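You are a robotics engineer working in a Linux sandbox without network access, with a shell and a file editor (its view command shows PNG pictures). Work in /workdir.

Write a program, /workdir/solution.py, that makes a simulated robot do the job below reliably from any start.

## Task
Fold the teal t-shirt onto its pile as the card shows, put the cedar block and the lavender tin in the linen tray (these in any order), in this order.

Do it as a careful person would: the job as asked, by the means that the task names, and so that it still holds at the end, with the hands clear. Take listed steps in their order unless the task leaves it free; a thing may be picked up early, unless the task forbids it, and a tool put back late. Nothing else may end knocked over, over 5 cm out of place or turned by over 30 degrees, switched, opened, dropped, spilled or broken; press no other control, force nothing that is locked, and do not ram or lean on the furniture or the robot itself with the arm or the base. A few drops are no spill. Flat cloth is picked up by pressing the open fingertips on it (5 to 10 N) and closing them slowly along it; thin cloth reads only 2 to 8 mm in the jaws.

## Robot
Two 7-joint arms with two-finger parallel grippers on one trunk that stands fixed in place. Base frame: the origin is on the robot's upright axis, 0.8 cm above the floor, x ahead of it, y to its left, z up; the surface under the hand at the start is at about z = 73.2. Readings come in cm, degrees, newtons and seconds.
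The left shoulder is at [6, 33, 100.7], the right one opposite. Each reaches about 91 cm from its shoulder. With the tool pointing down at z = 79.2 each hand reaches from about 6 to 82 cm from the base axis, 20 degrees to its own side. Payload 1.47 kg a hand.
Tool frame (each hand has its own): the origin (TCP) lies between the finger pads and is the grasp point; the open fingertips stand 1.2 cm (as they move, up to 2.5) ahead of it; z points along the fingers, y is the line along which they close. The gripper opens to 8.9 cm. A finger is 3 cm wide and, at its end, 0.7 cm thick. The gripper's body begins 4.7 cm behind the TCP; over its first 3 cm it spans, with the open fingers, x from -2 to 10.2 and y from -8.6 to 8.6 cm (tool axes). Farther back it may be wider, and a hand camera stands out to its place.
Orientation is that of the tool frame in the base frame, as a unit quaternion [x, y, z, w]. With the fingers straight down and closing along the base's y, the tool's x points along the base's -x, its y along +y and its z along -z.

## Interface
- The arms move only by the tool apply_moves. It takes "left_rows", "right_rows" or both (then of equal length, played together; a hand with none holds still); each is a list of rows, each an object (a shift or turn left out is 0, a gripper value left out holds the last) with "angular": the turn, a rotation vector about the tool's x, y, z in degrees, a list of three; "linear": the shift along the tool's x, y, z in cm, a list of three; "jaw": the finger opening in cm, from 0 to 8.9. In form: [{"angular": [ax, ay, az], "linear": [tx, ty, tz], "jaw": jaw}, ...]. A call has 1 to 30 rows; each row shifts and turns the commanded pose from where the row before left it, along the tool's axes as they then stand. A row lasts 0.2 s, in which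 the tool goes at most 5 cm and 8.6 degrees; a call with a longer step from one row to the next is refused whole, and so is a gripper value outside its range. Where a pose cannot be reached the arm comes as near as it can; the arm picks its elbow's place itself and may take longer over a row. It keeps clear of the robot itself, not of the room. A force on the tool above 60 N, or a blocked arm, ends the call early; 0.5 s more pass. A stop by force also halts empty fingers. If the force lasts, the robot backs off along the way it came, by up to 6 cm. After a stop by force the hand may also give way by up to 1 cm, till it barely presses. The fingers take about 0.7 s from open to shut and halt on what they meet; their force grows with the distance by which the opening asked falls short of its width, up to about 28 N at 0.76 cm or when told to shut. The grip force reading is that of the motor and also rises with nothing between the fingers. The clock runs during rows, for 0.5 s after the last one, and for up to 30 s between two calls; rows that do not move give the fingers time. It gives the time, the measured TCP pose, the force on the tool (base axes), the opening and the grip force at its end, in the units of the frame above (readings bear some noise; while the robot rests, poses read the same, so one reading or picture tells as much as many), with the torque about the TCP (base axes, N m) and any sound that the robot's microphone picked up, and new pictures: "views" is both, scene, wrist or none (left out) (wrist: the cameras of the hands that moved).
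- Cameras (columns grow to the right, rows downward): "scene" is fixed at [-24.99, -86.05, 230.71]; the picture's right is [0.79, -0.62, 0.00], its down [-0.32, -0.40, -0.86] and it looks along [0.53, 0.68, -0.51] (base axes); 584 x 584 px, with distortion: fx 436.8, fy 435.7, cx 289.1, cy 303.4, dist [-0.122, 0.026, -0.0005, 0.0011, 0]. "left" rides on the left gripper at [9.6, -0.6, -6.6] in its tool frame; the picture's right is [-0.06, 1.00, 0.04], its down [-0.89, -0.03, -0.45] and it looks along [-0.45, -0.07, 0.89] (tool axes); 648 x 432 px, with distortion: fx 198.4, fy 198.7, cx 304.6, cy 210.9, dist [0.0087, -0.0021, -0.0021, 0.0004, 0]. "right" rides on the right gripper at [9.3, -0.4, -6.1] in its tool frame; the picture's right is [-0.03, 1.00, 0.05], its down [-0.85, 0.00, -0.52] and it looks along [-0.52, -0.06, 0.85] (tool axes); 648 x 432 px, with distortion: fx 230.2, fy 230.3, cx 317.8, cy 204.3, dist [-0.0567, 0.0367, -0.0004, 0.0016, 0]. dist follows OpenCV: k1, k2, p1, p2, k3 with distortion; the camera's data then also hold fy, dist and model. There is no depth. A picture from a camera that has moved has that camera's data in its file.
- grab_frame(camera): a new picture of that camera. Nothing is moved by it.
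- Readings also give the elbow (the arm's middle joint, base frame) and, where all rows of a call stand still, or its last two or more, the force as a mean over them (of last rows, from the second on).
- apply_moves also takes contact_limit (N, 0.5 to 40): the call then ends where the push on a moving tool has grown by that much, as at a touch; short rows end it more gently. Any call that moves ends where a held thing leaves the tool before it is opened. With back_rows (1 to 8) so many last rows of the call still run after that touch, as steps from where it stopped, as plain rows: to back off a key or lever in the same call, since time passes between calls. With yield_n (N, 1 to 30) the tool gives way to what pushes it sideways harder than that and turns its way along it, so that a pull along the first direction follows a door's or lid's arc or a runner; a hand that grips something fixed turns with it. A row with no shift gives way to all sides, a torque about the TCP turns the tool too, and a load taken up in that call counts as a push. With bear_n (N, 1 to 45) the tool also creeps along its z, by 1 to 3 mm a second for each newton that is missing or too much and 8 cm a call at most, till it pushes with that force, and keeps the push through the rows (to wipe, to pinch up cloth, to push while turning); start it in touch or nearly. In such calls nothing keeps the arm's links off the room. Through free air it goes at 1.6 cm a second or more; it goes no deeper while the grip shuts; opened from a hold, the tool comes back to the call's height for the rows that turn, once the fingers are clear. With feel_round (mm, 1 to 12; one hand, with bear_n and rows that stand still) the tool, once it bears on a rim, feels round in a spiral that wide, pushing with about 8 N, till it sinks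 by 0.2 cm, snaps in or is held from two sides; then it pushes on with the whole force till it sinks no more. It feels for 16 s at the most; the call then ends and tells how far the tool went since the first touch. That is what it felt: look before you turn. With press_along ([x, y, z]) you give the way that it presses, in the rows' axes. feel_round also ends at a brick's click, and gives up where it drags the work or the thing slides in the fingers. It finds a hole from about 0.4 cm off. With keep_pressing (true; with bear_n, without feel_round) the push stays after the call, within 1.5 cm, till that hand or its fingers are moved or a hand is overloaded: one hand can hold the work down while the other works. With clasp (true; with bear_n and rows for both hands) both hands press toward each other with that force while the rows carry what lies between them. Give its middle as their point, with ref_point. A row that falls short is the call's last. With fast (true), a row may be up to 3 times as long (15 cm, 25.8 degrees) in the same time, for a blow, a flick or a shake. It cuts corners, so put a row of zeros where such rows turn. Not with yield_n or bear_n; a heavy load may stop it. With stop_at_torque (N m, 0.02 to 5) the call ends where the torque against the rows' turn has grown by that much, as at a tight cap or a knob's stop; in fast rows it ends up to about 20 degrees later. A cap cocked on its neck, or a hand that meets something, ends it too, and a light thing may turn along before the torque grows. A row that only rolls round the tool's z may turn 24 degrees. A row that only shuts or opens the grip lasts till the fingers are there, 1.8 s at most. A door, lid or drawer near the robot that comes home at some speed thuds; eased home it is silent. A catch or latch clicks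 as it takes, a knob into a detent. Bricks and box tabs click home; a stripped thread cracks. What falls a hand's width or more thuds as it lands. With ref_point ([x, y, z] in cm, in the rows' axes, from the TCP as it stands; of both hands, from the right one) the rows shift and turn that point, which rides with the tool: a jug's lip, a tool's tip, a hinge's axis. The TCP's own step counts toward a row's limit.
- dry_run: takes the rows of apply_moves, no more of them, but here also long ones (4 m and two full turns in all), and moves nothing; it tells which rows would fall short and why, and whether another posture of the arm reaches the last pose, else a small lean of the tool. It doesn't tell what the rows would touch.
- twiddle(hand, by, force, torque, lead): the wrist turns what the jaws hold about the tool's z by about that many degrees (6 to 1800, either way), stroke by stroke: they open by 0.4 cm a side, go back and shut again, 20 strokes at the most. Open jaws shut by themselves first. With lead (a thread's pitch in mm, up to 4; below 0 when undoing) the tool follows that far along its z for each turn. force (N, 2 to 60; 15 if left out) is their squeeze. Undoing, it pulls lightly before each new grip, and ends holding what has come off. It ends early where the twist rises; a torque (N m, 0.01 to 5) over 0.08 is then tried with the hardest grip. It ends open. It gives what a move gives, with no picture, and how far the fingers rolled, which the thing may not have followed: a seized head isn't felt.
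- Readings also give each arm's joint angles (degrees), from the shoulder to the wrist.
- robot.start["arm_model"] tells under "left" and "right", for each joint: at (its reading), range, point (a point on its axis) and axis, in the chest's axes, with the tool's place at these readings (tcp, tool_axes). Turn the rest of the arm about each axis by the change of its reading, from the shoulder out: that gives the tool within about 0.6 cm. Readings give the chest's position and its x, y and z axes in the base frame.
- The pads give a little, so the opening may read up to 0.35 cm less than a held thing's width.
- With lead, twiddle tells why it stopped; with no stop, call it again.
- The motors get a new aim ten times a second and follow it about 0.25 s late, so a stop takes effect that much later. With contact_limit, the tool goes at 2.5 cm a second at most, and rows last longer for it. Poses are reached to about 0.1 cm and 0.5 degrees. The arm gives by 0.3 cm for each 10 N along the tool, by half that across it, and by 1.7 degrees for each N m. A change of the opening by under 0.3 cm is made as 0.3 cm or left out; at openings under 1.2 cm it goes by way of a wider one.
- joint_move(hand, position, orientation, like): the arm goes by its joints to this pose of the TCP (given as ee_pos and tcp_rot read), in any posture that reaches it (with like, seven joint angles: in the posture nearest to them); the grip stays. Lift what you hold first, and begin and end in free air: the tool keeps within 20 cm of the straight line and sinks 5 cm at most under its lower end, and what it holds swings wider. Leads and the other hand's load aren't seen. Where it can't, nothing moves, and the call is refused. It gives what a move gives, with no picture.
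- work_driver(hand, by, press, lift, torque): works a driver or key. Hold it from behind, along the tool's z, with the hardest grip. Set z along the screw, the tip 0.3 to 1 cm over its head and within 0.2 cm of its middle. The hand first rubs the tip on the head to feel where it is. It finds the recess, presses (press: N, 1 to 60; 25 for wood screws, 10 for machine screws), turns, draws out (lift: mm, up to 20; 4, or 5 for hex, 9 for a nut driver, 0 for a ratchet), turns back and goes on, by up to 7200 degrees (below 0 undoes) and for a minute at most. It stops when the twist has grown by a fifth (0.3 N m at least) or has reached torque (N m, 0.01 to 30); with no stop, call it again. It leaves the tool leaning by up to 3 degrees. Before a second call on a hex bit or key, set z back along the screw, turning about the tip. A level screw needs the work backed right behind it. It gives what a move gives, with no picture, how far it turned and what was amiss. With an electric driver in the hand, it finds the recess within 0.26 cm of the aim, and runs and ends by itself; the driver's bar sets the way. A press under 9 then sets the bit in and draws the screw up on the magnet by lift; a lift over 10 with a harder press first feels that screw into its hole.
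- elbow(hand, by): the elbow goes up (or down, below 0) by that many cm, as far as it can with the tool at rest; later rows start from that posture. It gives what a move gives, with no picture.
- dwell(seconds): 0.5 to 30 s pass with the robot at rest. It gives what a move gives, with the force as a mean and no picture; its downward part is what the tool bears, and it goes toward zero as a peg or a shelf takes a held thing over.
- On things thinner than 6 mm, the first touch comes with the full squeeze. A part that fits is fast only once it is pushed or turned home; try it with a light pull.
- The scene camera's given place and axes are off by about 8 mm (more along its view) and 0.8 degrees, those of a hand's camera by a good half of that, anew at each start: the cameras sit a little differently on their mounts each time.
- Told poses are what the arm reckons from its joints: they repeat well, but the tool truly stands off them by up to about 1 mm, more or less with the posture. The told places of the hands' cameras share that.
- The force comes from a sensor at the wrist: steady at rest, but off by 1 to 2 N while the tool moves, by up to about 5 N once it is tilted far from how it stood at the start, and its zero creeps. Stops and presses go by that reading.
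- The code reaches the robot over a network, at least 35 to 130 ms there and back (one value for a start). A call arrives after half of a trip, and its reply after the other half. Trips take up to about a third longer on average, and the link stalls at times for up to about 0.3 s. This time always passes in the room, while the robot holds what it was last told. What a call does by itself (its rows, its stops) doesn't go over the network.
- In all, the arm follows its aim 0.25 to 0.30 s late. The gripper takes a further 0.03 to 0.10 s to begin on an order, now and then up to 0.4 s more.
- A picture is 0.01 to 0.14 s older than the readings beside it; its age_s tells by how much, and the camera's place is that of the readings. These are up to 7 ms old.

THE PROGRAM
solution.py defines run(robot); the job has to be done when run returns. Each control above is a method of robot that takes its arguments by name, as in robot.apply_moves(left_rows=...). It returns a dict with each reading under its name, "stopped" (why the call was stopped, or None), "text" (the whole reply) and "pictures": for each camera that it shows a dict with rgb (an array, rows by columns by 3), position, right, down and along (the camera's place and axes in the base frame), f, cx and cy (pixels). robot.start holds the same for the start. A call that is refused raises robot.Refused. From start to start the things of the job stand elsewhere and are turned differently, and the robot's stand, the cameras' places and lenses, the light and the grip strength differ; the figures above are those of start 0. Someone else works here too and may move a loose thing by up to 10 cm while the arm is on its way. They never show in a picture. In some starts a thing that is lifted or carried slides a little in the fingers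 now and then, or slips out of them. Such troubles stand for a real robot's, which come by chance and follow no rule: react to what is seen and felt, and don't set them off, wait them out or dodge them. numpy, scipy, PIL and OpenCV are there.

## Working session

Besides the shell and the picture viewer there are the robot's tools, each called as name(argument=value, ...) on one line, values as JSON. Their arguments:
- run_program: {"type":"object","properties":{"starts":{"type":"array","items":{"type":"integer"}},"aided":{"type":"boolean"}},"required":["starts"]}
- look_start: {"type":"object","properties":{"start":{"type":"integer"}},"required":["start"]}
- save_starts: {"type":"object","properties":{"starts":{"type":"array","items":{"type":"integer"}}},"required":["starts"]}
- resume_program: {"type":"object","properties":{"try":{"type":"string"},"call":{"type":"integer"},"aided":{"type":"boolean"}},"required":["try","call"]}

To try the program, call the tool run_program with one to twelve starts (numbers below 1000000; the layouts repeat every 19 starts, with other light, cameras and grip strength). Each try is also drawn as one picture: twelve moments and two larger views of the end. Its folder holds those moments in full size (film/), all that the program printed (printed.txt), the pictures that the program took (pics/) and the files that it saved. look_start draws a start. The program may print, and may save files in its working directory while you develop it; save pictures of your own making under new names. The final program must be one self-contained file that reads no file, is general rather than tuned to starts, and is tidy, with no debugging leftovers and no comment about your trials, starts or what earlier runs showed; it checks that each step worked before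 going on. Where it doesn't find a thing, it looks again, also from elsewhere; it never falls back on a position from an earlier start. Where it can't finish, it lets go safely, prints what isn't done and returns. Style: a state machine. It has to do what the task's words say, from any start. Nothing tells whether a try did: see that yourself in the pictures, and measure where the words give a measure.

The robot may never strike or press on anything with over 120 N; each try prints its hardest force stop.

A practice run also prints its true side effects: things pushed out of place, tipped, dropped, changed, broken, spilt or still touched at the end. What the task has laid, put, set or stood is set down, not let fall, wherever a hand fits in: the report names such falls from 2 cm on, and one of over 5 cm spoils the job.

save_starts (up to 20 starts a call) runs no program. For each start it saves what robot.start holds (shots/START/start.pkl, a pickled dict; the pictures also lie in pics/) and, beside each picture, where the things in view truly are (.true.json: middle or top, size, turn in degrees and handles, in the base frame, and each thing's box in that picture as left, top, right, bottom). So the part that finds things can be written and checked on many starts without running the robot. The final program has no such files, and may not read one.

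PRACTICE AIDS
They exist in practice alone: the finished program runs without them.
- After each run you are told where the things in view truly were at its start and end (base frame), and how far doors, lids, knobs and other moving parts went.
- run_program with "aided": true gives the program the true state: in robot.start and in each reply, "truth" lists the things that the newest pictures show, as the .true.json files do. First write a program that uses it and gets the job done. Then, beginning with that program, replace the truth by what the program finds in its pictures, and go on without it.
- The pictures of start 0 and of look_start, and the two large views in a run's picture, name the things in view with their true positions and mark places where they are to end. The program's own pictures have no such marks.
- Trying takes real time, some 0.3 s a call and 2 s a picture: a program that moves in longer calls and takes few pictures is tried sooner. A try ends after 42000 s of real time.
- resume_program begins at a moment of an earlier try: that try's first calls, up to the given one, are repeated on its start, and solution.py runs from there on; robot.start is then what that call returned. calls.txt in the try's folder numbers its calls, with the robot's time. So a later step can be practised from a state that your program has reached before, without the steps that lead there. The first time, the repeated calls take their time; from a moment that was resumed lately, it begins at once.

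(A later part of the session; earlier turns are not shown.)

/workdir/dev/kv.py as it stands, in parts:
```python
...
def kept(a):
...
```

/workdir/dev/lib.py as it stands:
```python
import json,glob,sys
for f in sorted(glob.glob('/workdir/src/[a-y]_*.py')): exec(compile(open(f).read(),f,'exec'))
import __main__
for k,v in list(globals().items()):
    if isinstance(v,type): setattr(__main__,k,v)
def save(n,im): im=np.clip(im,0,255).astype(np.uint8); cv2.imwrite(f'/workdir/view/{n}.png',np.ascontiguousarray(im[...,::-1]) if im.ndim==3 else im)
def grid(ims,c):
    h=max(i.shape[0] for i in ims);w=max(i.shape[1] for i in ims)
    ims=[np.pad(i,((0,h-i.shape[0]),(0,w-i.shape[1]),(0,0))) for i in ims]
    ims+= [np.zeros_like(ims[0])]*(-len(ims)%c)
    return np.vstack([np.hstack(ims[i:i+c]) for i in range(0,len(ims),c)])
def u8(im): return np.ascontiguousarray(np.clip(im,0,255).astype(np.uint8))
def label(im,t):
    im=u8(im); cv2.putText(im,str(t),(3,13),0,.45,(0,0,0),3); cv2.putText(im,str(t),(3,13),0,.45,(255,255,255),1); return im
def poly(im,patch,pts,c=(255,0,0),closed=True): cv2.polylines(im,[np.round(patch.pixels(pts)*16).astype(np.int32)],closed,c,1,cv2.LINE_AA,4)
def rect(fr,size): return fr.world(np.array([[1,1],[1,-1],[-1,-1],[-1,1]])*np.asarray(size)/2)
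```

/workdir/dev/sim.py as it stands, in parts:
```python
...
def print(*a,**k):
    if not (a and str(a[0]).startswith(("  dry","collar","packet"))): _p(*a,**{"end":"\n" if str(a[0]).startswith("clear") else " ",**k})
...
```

```bash
cd /workdir/dev; cat kv.py lg.sh ms.py build.sh; for s in 0 1 2 3 5 7 10 11 30 49 68 87; do echo $s: $(ls ../runs/015_start$s/*.pkl | xargs -n1 basename | sed 's/.pkl//'); done
```

```text
"""kv.py cols scale run_start/idx[,idx]|slice|name ... : top views of kept looks"""
from lib import *
def kept(a):
    d,sel=a.split('/'); r,s=d.split('_'); fs=[]
    for d in sorted(glob.glob(f'/workdir/runs/{int(r):03d}_start{s}'),key=lambda d:(len(d),d)):
        f=sorted(glob.glob(d+'/k*.pkl'))
        if sel[0].isalpha():
            n,*sl=sel.split('@'); f=[x for x in f if any(k in os.path.basename(x) for k in n.split('+'))]
            if sl: f=eval('f['+sl[0]+']')
        else: f=eval('f['+sel+']') if ':' in sel else [x for x in f if int(os.path.basename(x)[1:4]) in eval('['+sel+']')]
        fs+=f
    return [(x.split('start')[1].replace('/k0','/')[:-4],pickle.load(open(x,'rb'))) for x in fs]
def mosaic(views,pa,z):
    tops=np.array([v.top(pa,z) for v in views]); cost=np.array([np.linalg.norm(pa.places-v.position[:2],axis=-1)+100*~(is_teal(t)|is_wood(t))+300*(t.sum(2)==0) for v,t in zip(views,tops)])
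    return u8(np.take_along_axis(tops,cost.argmin(0)[None,...,None],0)[0])
if __name__=='__main__':
    c=int(sys.argv[1]); sc=float(sys.argv[2]); ims=[]; R=float(os.environ.get('R',0))
    for a in sys.argv[3:]:
        for n,k in kept(a):
            if len(k)!=4: continue
            views,work,z,_=k; pa=Patch(work,(-4,47),(-32,32),sc)
            if R: pa=Patch.around(Cloth(views,Patch(work,(-5,48),(-55,60),3),z).middle,R,sc)
            ims.append(label(mosaic(views,pa,z+.3),n))
    save('a',grid(ims,c))
r=$(printf %03d $1); shift; for d in $(for s in "$@"; do ls -d /workdir/runs/${r}_start$s; done); do echo; echo "== ${d##*start}"; grep -v '^  [a-z_]* n\|^ *$\|^errors\|^z \|STATE inspect\|STATE survey\|keep . \(survey\|pile\)\|trail' $d/printed.txt | sed 's/^STATE \([a-z_]*\).*/>\1/; s/^  keep \([0-9]*\).*/#\1/; s/out of reach, approached as far as the arm can//; s/  */ /g' | cut -c1-200 | tr '\n' ' '; done
from off import *
c=int(sys.argv[1]); sc=float(sys.argv[2]); ims=[]
for a in sys.argv[3:]:
    d,sel=a.split('/'); r,s=d.split('_'); d=f'/workdir/runs/{int(r):03d}_start{s}'
    f=[x for x in sorted(glob.glob(d+'/pics/*.png'),key=lambda x:(int(os.path.basename(x).split('_')[0]),x)) if '/000_' not in x]
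    f=eval('f['+sel+']') if ':' in sel else [f[i] for i in eval('['+sel+']')]
    for x in f:
        im=cv2.imread(x)[...,::-1]
        if 'scene' in x:
            p=loadpic(x); u,v=project(p,[65,-8,88]); w=p['f']*55/np.linalg.norm(p['position']-[65,-8,88]); k=324/w
            im=cv2.warpAffine(im,np.array([[k,0,324-k*u],[0,k,216-k*v]]),(648,432),flags=cv2.INTER_CUBIC)
        ims.append(label(cv2.resize(im,None,fx=sc,fy=sc,interpolation=cv2.INTER_AREA if sc<1 else cv2.INTER_CUBIC),s+':'+os.path.basename(x)[:-4]))
save('a',grid(ims,c))
cd /workdir/src; cat [a-z]_*.py > ../solution.py; python3 -m py_compile ../solution.py
0: k001_survey k002_pile k003_cloth k004_trail k005_trail k006_cloth k007_cloth k008_cloth k009_cloth k010_cloth k011_trail k012_trail k013_cloth k014_trail k015_trail
1: k001_survey k002_pile k003_cloth k004_trail k005_trail k006_cloth k007_trail k008_trail k009_cloth k010_trail k011_trail k012_cloth k013_cloth k014_cloth k015_cloth
2: k001_survey k002_pile k003_cloth k004_trail k005_trail k006_cloth k007_trail k008_trail k009_cloth k010_trail k011_trail k012_trail k013_cloth k014_trail k015_trail
3: k001_survey k002_pile k003_cloth k004_trail k005_trail k006_cloth k007_trail k008_trail k009_cloth k010_trail k011_trail k012_cloth k013_trail k014_trail
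5: k001_survey k002_pile k003_cloth k004_trail k005_trail k006_cloth k007_trail k008_trail k009_cloth k010_cloth k011_cloth k012_cloth k013_cloth k014_cloth
7: k001_survey k002_pile k003_cloth k004_trail k005_trail k006_cloth k007_cloth k008_trail k009_trail k010_trail k011_cloth k012_cloth k013_trail k014_trail
10: k001_survey k002_pile k003_cloth k004_trail k005_trail k006_cloth k007_cloth k008_trail k009_trail k010_cloth k011_trail k012_trail k013_cloth k014_cloth k015_cloth k016_cloth
11: k001_survey k002_pile k003_cloth k004_cloth
30: k001_survey k002_pile k003_cloth k004_cloth k005_cloth k006_cloth k007_final
49: k001_survey k002_pile k003_cloth k004_cloth k005_cloth k006_cloth k007_final
68: k001_survey k002_pile k003_cloth k004_cloth
87: k001_survey k002_pile k003_cloth k004_cloth k005_cloth k006_cloth k007_final
```

```bash
cd /workdir/dev; sh lg.sh 15 '*' | sed 's/own \[\[[^A-Za-z]*//g' | cut -c1-1500; python3 kv.py 8 3.5 15_0/cloth@1: 15_1/cloth@1: 15_2/cloth@1: 15_3/cloth@1: 15_5/cloth@1: 15_7/cloth@1: 15_10/cloth@1:
```

```text
== 0
#3  TRUE top 9.6 0.23 neck [29.6 22.9] 3.7 >untangle span 40.4 #6  TRUE top 3.2 0.53 neck [25.2 16.2] 0.1 flat misfit 5.01 max 20.0 at [49.8 10.7] -164 folded misfit 0.32 [ 72.1 -2.3 45.4 309.7 -0.6] >spread spread span 25.1 yaw -32 #7  TRUE top 3.0 0.71 neck [28.8 0.5] 1.6 misfit 2.26 [10.7 1.1] -5.1 #8  TRUE top 2.7 0.75 neck [22.5 1.5] 0.5 misfit 2.1 [2.5 0.9] -1.5 #9  TRUE top 2.5 0.84 neck [36.3 1. ] 0.9 misfit 1.43 [ 4.3 -0.4] -0.2 #10  TRUE top 2.5 0.84 neck [36.3 1. ] 0.9 flat misfit 1.42 max 3.6 at [ 4.2 -0.4] 0 folded misfit 0.81 [52.5 9.9 0. 92.7 10.2] >untangle span 43.4 #13  TRUE top 2.2 0.61 neck [15.5 9.3] 0.1 flat misfit 3.56 max 15.1 at [39.6 12. ] -144 folded misfit 0.27 [ 92.5 -2.3 145.7 218.7 3.6] neck -0.008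 face down True >untangle span 36.9 
== 1
#3  TRUE top 11.3 0.24 neck [20.4 16.4] 0.8 >untangle span 41.1 #6  TRUE top 2.6 0.65 neck [16.1 6.9] 0.5 flat misfit 3.23 max 14.6 at [39.5 11.5] -141 folded misfit 0.21 [ 95.4 -19.7 146.1 213.3 3. ] >untangle span 38.3 #9  TRUE top 3.7 0.7 neck [14.6 11.7] 0.2 flat misfit 2.92 max 13.0 at [35.6 15.7] -132 folded misfit 0.29 [ 91.2 -19.5 137.3 221.5 5.1] neck 0.138 face down False >untangle span 42.1 #12  TRUE top 2.7 0.58 neck [17.8 10.4] 0.4 flat misfit 3.75 max 20.0 at [40.8 12.1] -144 folded misfit 0.29 [ 94.8 -20. 139. 218.1 2.8] neck 0.005 face down True >spread spread span 34.5 yaw -33 #13  TRUE top 2.2 0.68 neck [26.2 0.8] 0.7 misfit 2.55 [12.6 -1.1] 3.3 #14  TRUE top 2.2 0.69 neck [16.2 0.1] 0.7 misfit 2.55 [ 2.6 -0.9] -1.0 #15  TRUE top 2.4 0.66 neck [34.5 -0.7] 0.7 misfit 3.0 [11.7 -5.4] 14.5 
== 10
#3  TRUE top 9.6 0.22 neck [28.5 21.3] 3.7 >untangle span 40.3 #6  TRUE top 2.5 0.76 neck [26.9 2.5] 0.6 flat misfit 1.89 max 8.3 at [6.2 1.5] 1 folded misfit 0.31 [ 57.4 5.6 -6. 360. 8.5] >untangle HITCH the cloth is not in the fingers >recover #7  TRUE top 2.5 0.76 neck [26.9 2.5] 0.6 flat misfit 1.93 max 8.2 at [6.2 1.5] 1 folded misfit 0.34 [ 57.5 5.6 -6.2 360.1 8.4] >untangle span 37.4 #10  TRUE top 2.6 0.71 neck [25.9 0. ] 0.1 flat misfit 2.74 max 11.3 at [ 21.3 -15. ] 83 folded misfit 0.24 [ 61.9 9.5 -14.2 10.5 6.1] >untangle span 39.2 #13  TRUE top 3.1 0.66 neck [24.1 -0.4] 0.5 flat misfit 3.13 max 20.0 at [21.1 12.9] -74 folded misfit 0.29 [63.1 2. -6.4 -0.8 5. ] >spread spread span 35.3 yaw -2 #14  TRUE top 3.2 0.68 neck [25.1 -0.1] 0.6 misfit 2.71 [12.3 -2.1] 4.2 #15  TRUE top 3.1 0.67 neck [15.4 -0.8] 0.6 misfit 2.65 [ 2.1 -2.3] 1.9 #16  TRUE top 4.9 0.78 neck [30.5 -1.4] 1.2 misfit 1.89 [-2.4 -2.7] 4.0 
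== 11
#3  TRUE top 0.8 1.0 neck [36.6 -2.6] 0.1 flat misfit 0.07 max 0.4 at [ 2.4 -0.8] -3 neck 0.132 face down False >fold_singly HITCH a pinch took no cloth >recover #4  TRUE top 2.6 0.79 neck [36.6 -3. ] 0.1 flat misfit 2.18 max 14.5 at [ 2.7 -1.2] -2 folded misfit 0.37 [ 51.4 -9.9 353.2 267.8 5.9] 
== 2
#3  TRUE top 9.7 0.22 neck [28.2 25.3] 3.8 >untangle span 39.9 #6  TRUE top 3.2 0.72 neck [29.2 2. ] 0.4 flat misfit 2.07 max 8.2 at [8.8 1.1] 0 folded misfit 0.43 [ 59.5 1.1 356.8 -2.1 8.3] >untangle span 39.4 #9  TRUE top 3.3 0.45 neck [26. 0.9] 2.0 flat misfit 5.68 max 20.0 at [22.2 -9.5] 40 folded misfit 0.82 [ 73.8 12.4 319. 24.2 1.7] >untangle span 35.0 span 40.8 #13  TRUE top 2.3 0.72 neck [13.3 -8.8] 0.4 flat misfit 2.62 max 14.1 at [19.8 15.4] -75 folded misfit 0.26 [ 91.9 11.3 218.3 134.9 6. ] neck 0.113 face down False >untangle span 41.4 
== 3
#3  TRUE top 11.3 0.24 neck [20.2 17.1] 0.7 >untangle span 40.6 #6  TRUE top 2.4 0.64 neck [16.5 7.6] 0.4 flat misfit 3.26 max 14.5 at [40.7 10.5] -148 folded misfit 0.25 [ 95. 6.7 148.2 210.9 2.9] >untangle span 37.0 #9  TRUE top 2.7 0.68 neck [36.4 15.9] 1.3 flat misfit 3.09 max 20.0 at [ 22.4 -12.1] 61 folded misfit 0.22 [ 72.9 4.1 64.8 295.4 4.8] >untangle span 43.9 #12  TRUE top 3.0 0.59 neck [16.2 -6.6] 0.2 flat misfit 3.53 max 13.8 at [38.8 -9.6] 142 folded misfit 0.28 [ 93.7 29. 215.6 143.3 3.2] neck -0.011 face down True >untangle span 41.8 
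== 30
#3  TRUE top 0.8 1.0 neck [36.5 -2.9] 0.1 flat misfit 0.08 max 0.6 at [ 2.2 -0.7] -3 neck 0.148 face down False >fold_singly #4  TRUE top 2.8 0.56 neck [36.4 -3. ] 0.1 #5  TRUE top 2.8 0.5 neck [33.8 -2.3] 0.1 >fold_hem collar at 22.0 wanted 20.5 #6  TRUE top 6.5 0.27 neck [21. -2.1] 0.1 >stack packet [19.8 14.7] #7  TRUE top 10.0 0.27 neck [ 22.2 -42.3] 5.9 
== 49
#3  TRUE top 0.8 1.0 neck [36.3 -2.8] 0.1 flat misfit 0.11 max 0.7 at [ 2.1 -0.8] -3 neck 0.119 face down False >fold_singly #4  TRUE top 2.4 0.53 neck [36.3 -2.8] 0.1 #5  TRUE top 2.7 0.47 neck [35.1 -2.3] 0.1 >fold_hem collar at 20.3 wanted 19.1 #6  TRUE top 5.4 0.26 neck [20.4 -2.5] 0.1 >stack packet [19.3 14.5] #7  TRUE top 8.5 0.32 neck [ 22.2 -41.7] 5.1 
== 5
#3  TRUE top 11.3 0.24 neck [37.8 25.7] 0.7 >untangle span 40.3 #6  TRUE top 2.8 0.88 neck [37.3 0.5] 0.9 flat misfit 1.01 max 3.7 at [6.8 1.5] -2 folded misfit 0.39 [57.4 14.2 3.5 1.8 10.2] >untangle span 41.0 #9  TRUE top 3.1 0.57 neck [18.2 -8.8] 0.5 flat misfit 3.68 max 14.6 at [ 39.5 -10.7] 139 folded misfit 0.3 [ 72.7 26.8 322.9 39.9 -2.6] neck -0.018 face down False >spread spread span 32.9 yaw 29 #10  TRUE top 3.1 0.66 neck [26.6 0. ] 0.7 misfit 2.49 [12.7 0.7] -0.6 #11  TRUE top 3.1 0.68 neck [16.5 0.2] 0.6 misfit 2.52 [2.5 0.8] -0.2 #12  TRUE top 4.2 0.75 neck [35.2 -0.1] 1.4 misfit 2.05 [3.9 2. ] -7.1 #13  TRUE top 4.2 0.75 neck [35.2 -0.1] 1.4 flat misfit 2.05 max 7.2 at [3.9 2. ] -7 folded misfit 0.75 [ 59.6 13.1 6. 359.6 7.6] >untangle HITCH the cloth is not in the fingers >recover #14  TRUE top 4.2 0.75 neck [35.1 -0.1] 1.4 flat misfit 2.05 max 7.4 at [3.9 2. ] -7 folded misfit 0.76 [59.7 13.1 5.6 -0.9 7.5] >untangle HITCH the cloth is not in the fingers >recover 
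== 68
#3  TRUE top 0.9 1.0 neck [36.3 -2.8] 0.2 flat misfit 0.08 max 0.5 at [ 2. -0.8] -4 neck 0.118 face down False >fold_singly HITCH a pinch took no cloth >recover #4  TRUE top 2.3 0.77 neck [37.4 0.1] 0.2 flat misfit 2.24 max 15.2 at [36. 9.] -152 folded misfit 0.21 [ 52.3 -9.7 -1.7 271.5 6.3] 
== 7
#3  TRUE top 10.2 0.24 neck [24.7 16.8] 5.7 >untangle span 37.5 #6  TRUE top 4.2 0.54 neck [34.4 17.5] 0.9 flat misfit 3.96 max 13.4 at [ 36.9 -14.4] 122 folded misfit 0.53 [ 86.2 15.5 261.4 96.4 0.8] >untangle HITCH the cloth is not in the fingers >recover #7  TRUE top 4.2 0.54 neck [34.4 17.5] 0.9 flat misfit 3.98 max 13.4 at [ 37.1 -14.2] 123 folded misfit 0.54 [ 86.8 15.4 260.5 96.9 0.6] >untangle span 35.9 span 40.6 #11  TRUE top 2.6 0.75 neck [27.1 0.3] 0.2 flat misfit 2.03 max 9.2 at [8.1 0.2] 0 folded misfit 0.25 [ 58. -1.9 357.9 1.7 7.8] >untangle HITCH the cloth is not in the fingers >recover #12  TRUE top 2.6 0.75 neck [27.1 0.3] 0.2 flat misfit 2.06 max 9.3 at [8.2 0.4] -1 folded misfit 0.27 [ 58. -2. -2. 361.5 7.8] >untangle span 40.6 
== 87
#3  TRUE top 0.8 1.0 neck [36.3 -2.7] 0.1 flat misfit 0.08 max 0.4 at [ 2.1 -0.7] -3 neck 0.129 face down False >fold_sides side -1 far right 35 25 12 #4  TRUE top 2.0 0.75 neck [35.8 -3.5] 0.1 side 1 far left 35 25 12 #5  TRUE top 2.7 0.47 neck [34.7 -5. ] 0.1 >fold_hem collar at 20.4 wanted 18.9 #6  TRUE top 5.5 0.27 neck [20.9 -1.9] 0.1 >stack packet [19.7 15.4] #7  TRUE top 8.4 0.33 neck [ 22.4 -45.3] 4.3 
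```

View /workdir/view/a.png

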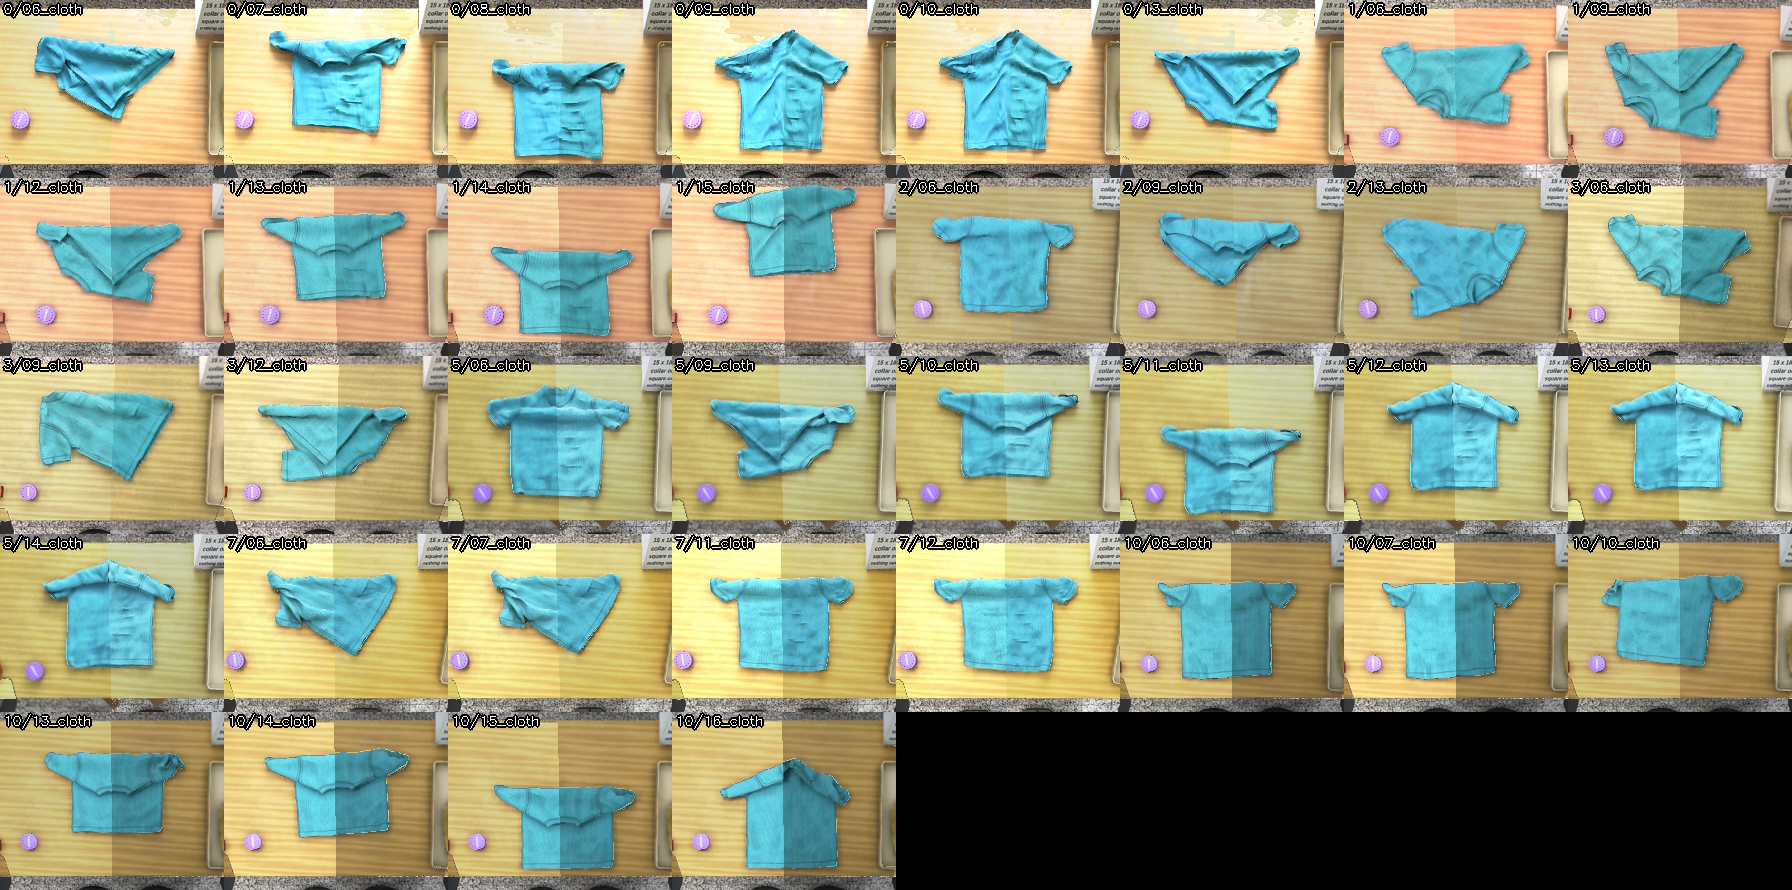

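```bash
cd /workdir/dev; R=20 python3 kv.py 4 10 15_30/cloth+final@1: 15_49/cloth+final@1: 15_87/cloth+final@1:
```

```text
(no output)
```

View /workdir/view/a.png

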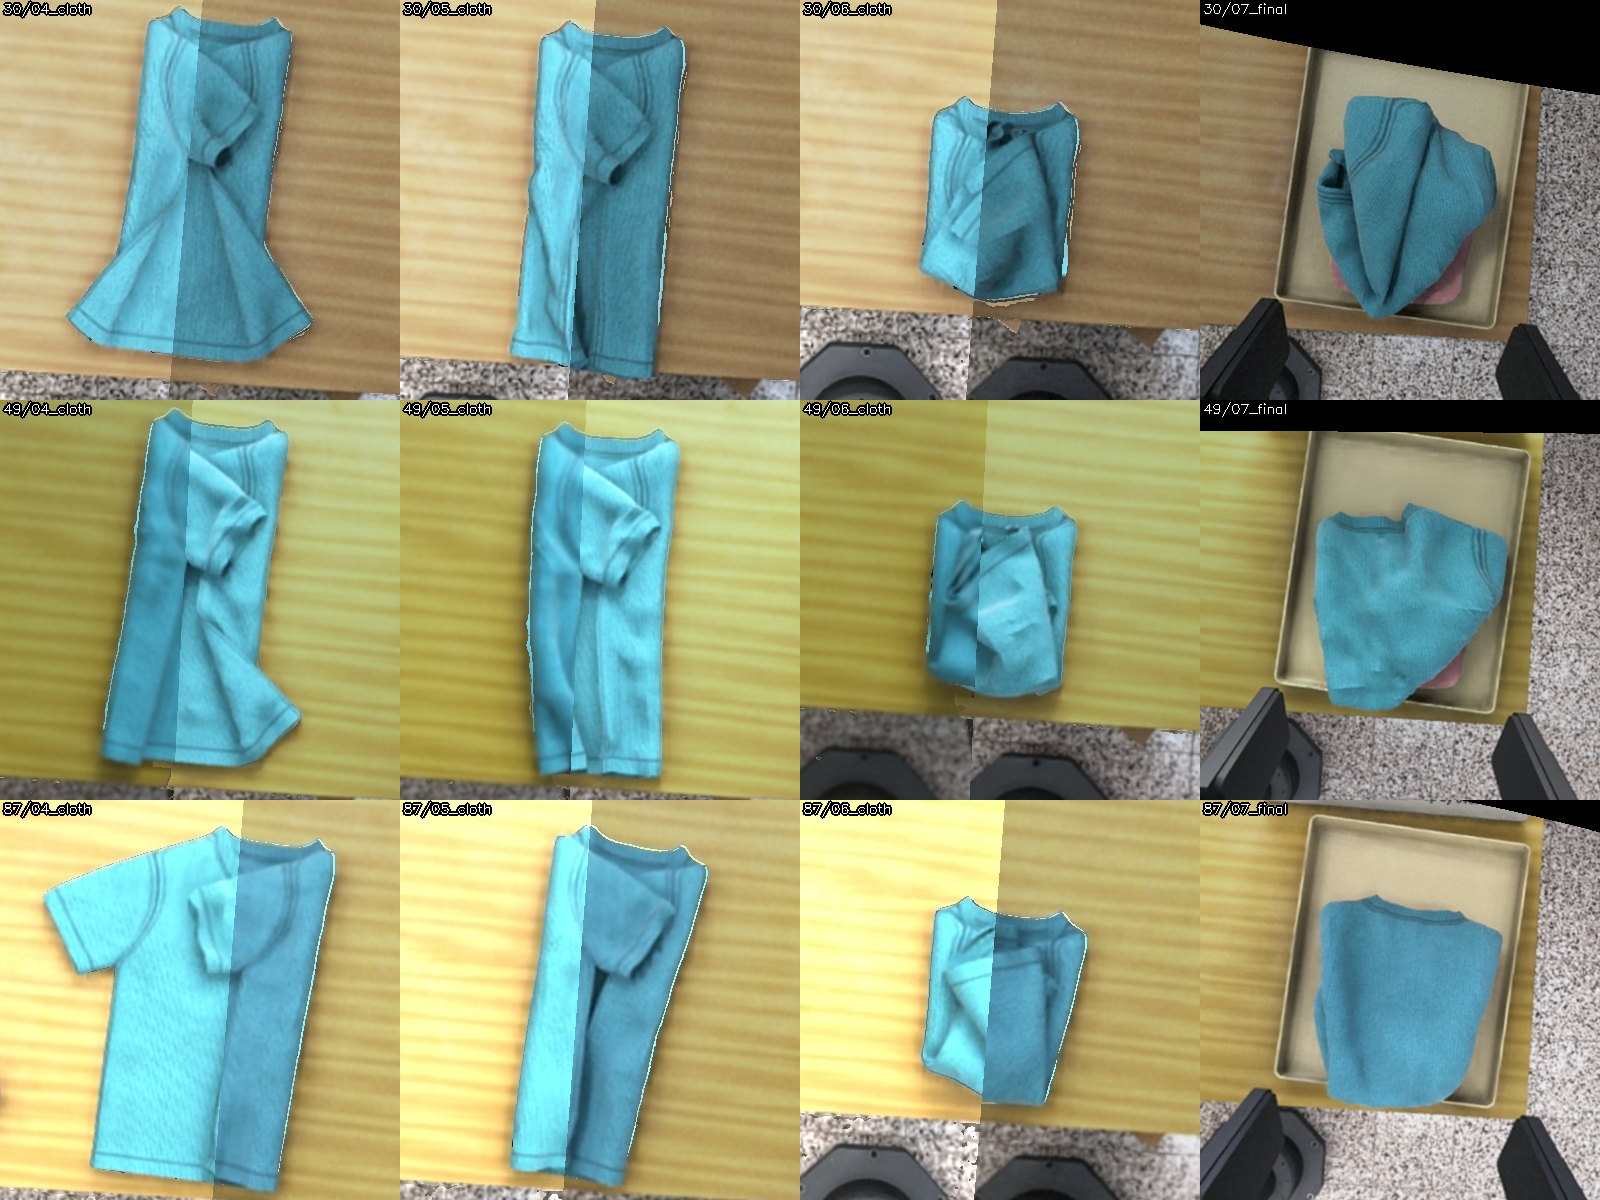

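```bash
cd /workdir/dev; grep TRUE ../runs/015_start87/printed.txt | tail -3; grep '^z ' ../runs/015_start87/printed.txt; python3 - <<'E'
from kv import *
n,k=kept('15_87/final')[0]
for t in k[3] or []:
    if 'teal' in t['name'] or 'pile' in t['name'] or 'shirt' in t['name']: print(t)
E
ls ../runs/015_start87/pics | tail -22 | tr '\n' ' '; python3 ms.py 3 0.9 15_87/-11: 
```

```text
  TRUE top 2.7 0.47 own [[2.8, -0.6], [3.2, 1.1], [30.0, 1.0], [28.6, -9.1]] neck [34.7 -5. ] 0.1
  TRUE top 5.5 0.27 own [[19.6, -1.8], [17.7, -1.2], [15.9, 3.9], [14.7, -6.3]] neck [20.9 -1.9] 0.1
  TRUE top 8.4 0.33 own [[17.0, -48.2], [15.9, -37.2], [20.1, -46.9], [18.8, -42.2]] neck [ 22.4 -45.3] 4.3
z 74.29 work [49.1 -8.5] -3.5 free 52.2 pile [ 59.6 -53.7] -6.0 [17.2 15.8]
{'name': 'teal baby t-shirt', 'centre': [58.8, -53.3, 80.3], 'corners': [[50.0, -57.4, 79.4], [66.4, -63.6, 79.5], [68.8, -45.6, 79.6], [50.5, -46.7, 80.4]], 'top_z': 82.7, 'own_corners': [[63.1, -57.7, 78.9], [62.7, -46.6, 79.2], [66.3, -56.6, 79.0], [65.3, -51.8, 78.8]], 'lies_open': 0.33, 'neck': [68.7, -55.1, 78.6]}
{'name': 'folded baby t-shirt', 'centre': [59.7, -53.6, 77.6], 'size': [16.3, 17.8, 2.0], 'yaw': -97.0, 'tilt': 0, 'foot_top_z': [76.6, 78.6]}
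{'name': 'folded baby t-shirt', 'centre': [60.4, -53.0, 75.6], 'size': [16.3, 17.8, 2.0], 'yaw': -100.0, 'tilt': 0, 'foot_top_z': [74.6, 76.6]}
064_left.json 064_left.png 065_right.json 065_right.png 072_right.json 072_right.png 074_left.json 074_left.png 074_right.json 074_right.png 076_left.json 076_left.png 076_right.json 076_right.png 078_left.json 078_left.png 078_right.json 078_right.png 080_left.json 080_left.png 083_right.json 083_right.png 
```

View /workdir/view/a.png

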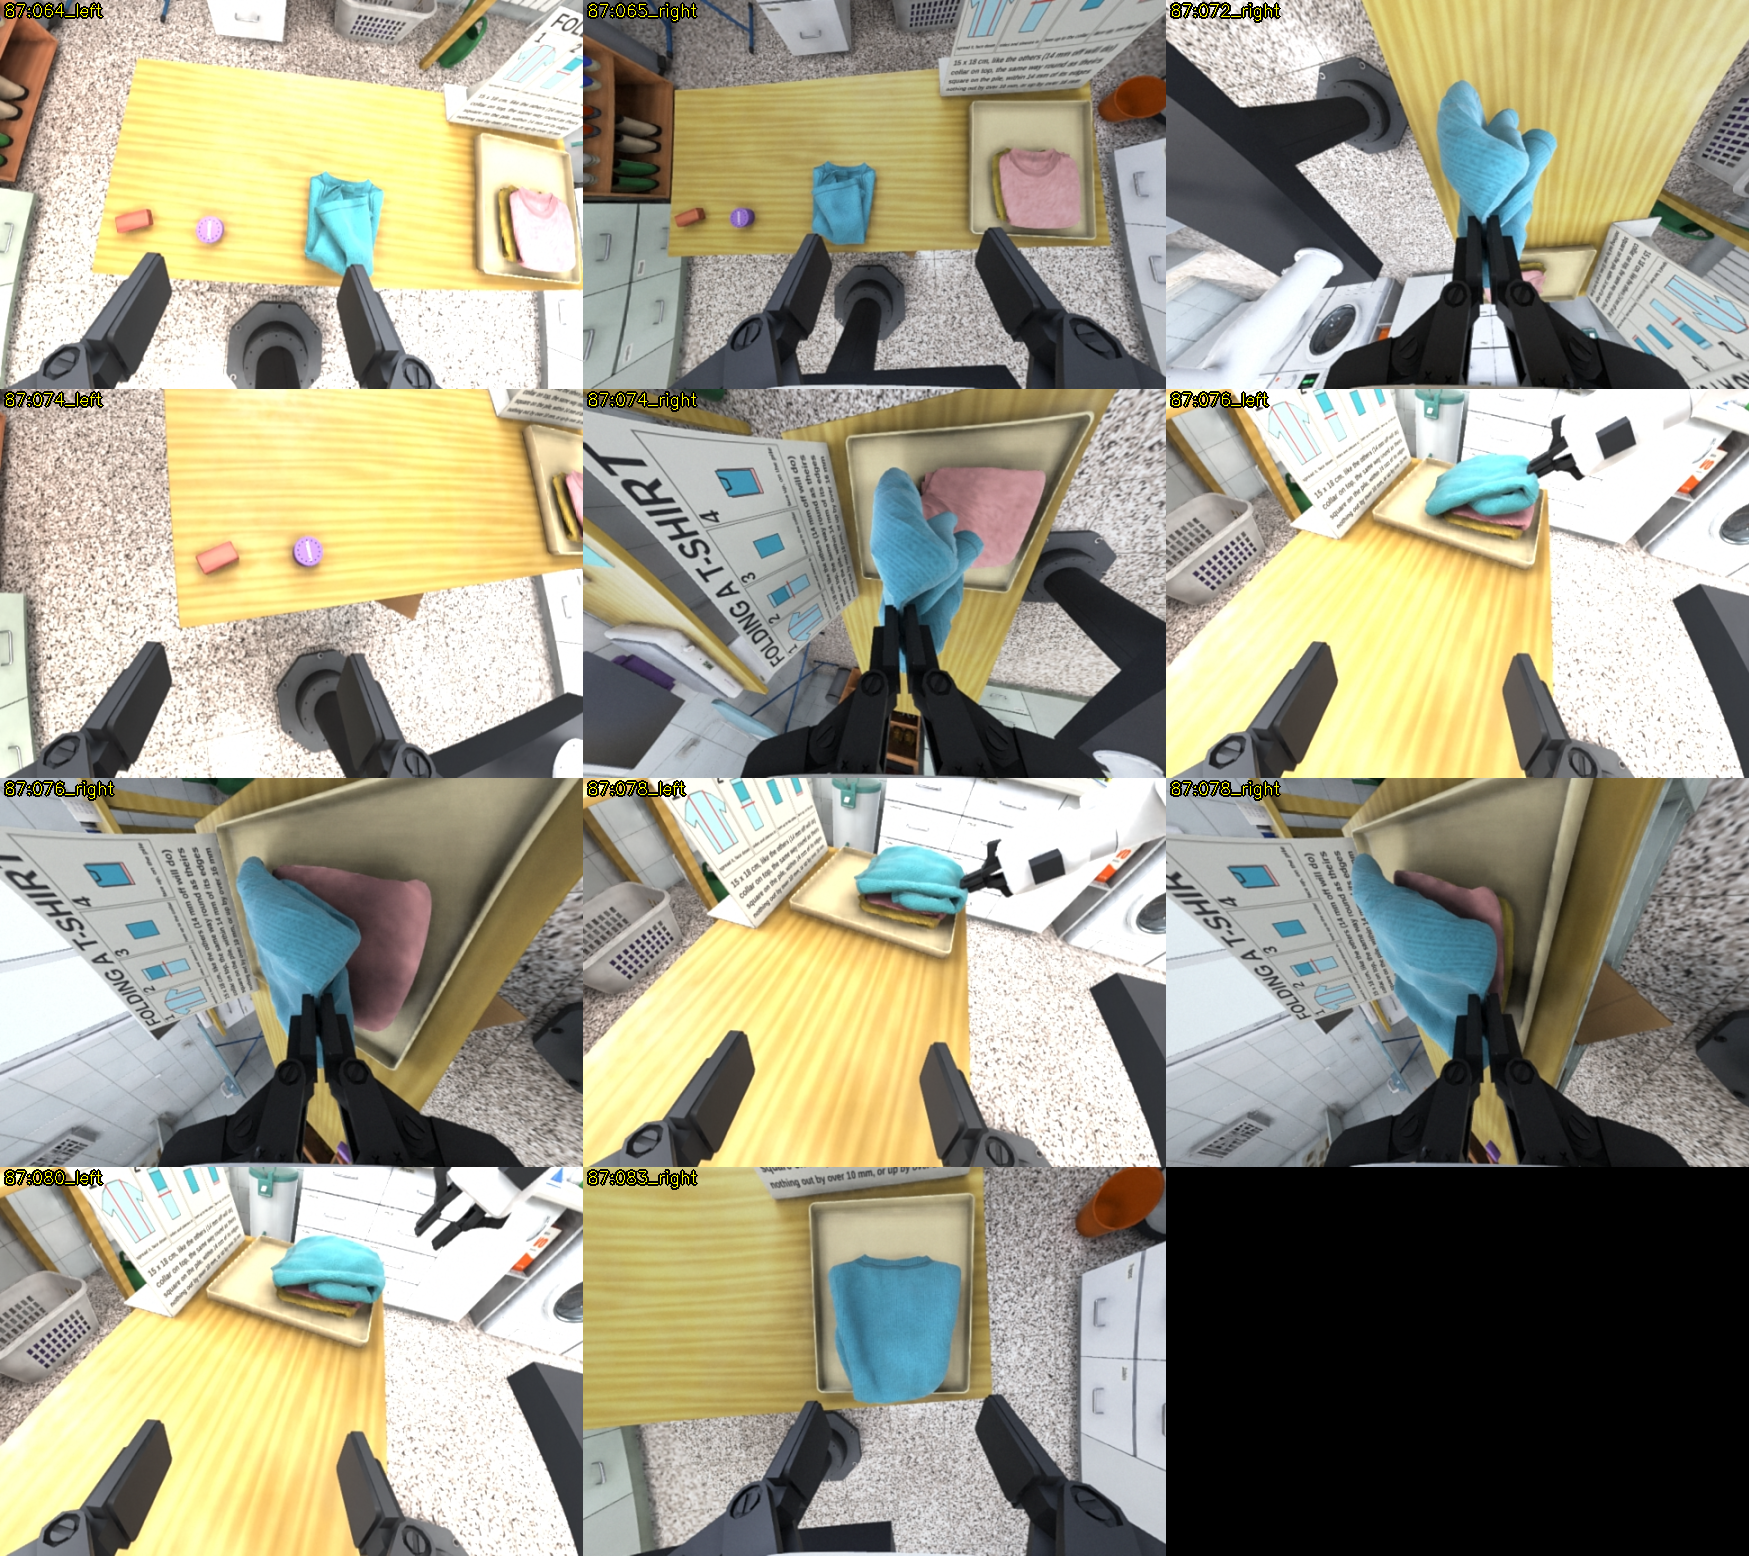

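```bash
cd /workdir/dev; for r in 13 14; do sh lg.sh $r '*' | sed 's/own \[\[[^A-Za-z]*//g; s/neck \[[^#>]*//g' | cut -c1-420; done; R=19 python3 kv.py 8 5.5 '14_*/cloth@-2:' '13_*/cloth@-2:'
```

```text
== 106
refused jm out it found no way there; nothing moved {'stopped': None, 'text': "right hand would fall short: row 1, 2, 3 (row 1: the arm would meet the robot's body; short by 0.0 cm and 36.0 degrees; no clear posture reaches the last pose from here)", ' 
== 11

== 125
{'stopped': None, 'text': "right hand would fall short: row 1, 2, 3 (row 1: the arm would meet the robot's body; short by 0.0 cm and 36.0 degrees; no clear posture reaches the last pose from here)", ' 
== 30

== 49

== 68

== 87
refused jm out it found no way there; nothing moved {'stopped': None, 'text': "right hand would fall short: row 1, 2, 3 (row 1: the arm would meet the robot's body; short by 0.0 cm and 82.0 degrees; no clear posture reaches the last pose from here)", ' 

== 106
#3  TRUE top 0.9 #4  TRUE top 2.9 >draw #5  TRUE top 2.9 >fold_sides side -1 near left lean 0 6 #6  TRUE top 3.3 #7  TRUE top 3.9 >fold_hem #8 collar at 21.0 wanted 20.5  ! left hand : row 8 (row 8: the arm is stretched; short by 1.6 cm and 2.0 degrees) CRASH Traceback (most recent call last):  File "solution.py", line 1251, in run  print('STATE', step.__name__); step()  ~~~~^^  File "solution.py", line 1171, in fold
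== 11
#3  TRUE top 0.8 >draw #4  TRUE top 0.7 >fold_sides side -1 near left lean 0 6 #5  TRUE top 2.1 #6  TRUE top 2.6 >fold_hem #7 collar at 32.0 wanted 14.5  ! left hand : row 12 (row 12: the arm is stretched; short by 0.3 cm and 0.0 degrees) CRASH Traceback (most recent call last):  File "solution.py", line 1251, in run  print('STATE', step.__name__); step()  ~~~~^^  File "solution.py", line 1171, in fold_hem  self.arms
== 125
#3  TRUE top 0.9 #4  TRUE top 0.9 #5  TRUE top 3.2 >draw #6  TRUE top 3.5 >fold_sides side -1 near left lean 0 6 #7  TRUE top 3.6 #8  TRUE top 3.7 >fold_hem #9 collar at 14.4 wanted 14.5  ! left hand : row 9 (row 9: the arm is stretched; short by 1.6 cm and 3.0 degrees) CRASH Traceback (most recent call last):  File "solution.py", line 1251, in run  print('STATE', step.__name__); step()  ~~~~^^  File "solution.py", l
== 144
#3  TRUE top 1.0 
== 30
#3  TRUE top 0.8 >draw #4  TRUE top 0.7 >fold_sides side -1 near left lean 35 6  ! right hand : row 1 (row 1: the arm is stretched; short by 0.5 cm and 0.0 degrees) CRASH Traceback (most recent call last):  File "solution.py", line 1251, in run  print('STATE', step.__name__); step()  ~~~~^^  File "solution.py", line 1152, in fold_sides  self.arms.move(*legs, Leg({far: self.parked(far), near: Goal(tip + 17 * UP)}))  ~
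== 49
#3  TRUE top 0.8 >draw #4  TRUE top 0.7 >fold_sides side -1 near left lean 0 6 #5  TRUE top 2.6 #6  TRUE top 3.3 >fold_hem #7 collar at 13.4 wanted 14.5  ! left hand : row 15 (row 15: the arm is stretched; short by 0.7 cm and 0.0 degrees) CRASH Traceback (most recent call last):  File "solution.py", line 1251, in run  print('STATE', step.__name__); step()  ~~~~^^  File "solution.py", line 1171, in fold_hem  self.arms
== 68
#3  TRUE top 0.8 >draw #4  TRUE top 0.8 >fold_sides side -1 near left lean 25.0 6  ! right hand : row 2 (row 2: the arm is stretched; short by 0.5 cm and 0.0 degrees) CRASH Traceback (most recent call last):  File "solution.py", line 1251, in run  print('STATE', step.__name__); step()  ~~~~^^  File "solution.py", line 1152, in fold_sides  self.arms.move(*legs, Leg({far: self.parked(far), near: Goal(tip + 17 * UP)})) 
== 87
#3  TRUE top 0.8 >draw #4  TRUE top 0.8 >fold_sides side -1 near left lean 0 6 #5  TRUE top 3.7 #6  TRUE top 3.7 >fold_hem #7 collar at 14.2 wanted 14.5  ! left hand : row 10 (row 10: the arm is stretched; short by 1.2 cm and 2.0 degrees) CRASH Traceback (most recent call last):  File "solution.py", line 1251, in run  print('STATE', step.__name__); step()  ~~~~^^  File "solution.py", line 1171, in fold_hem  self.arms
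```

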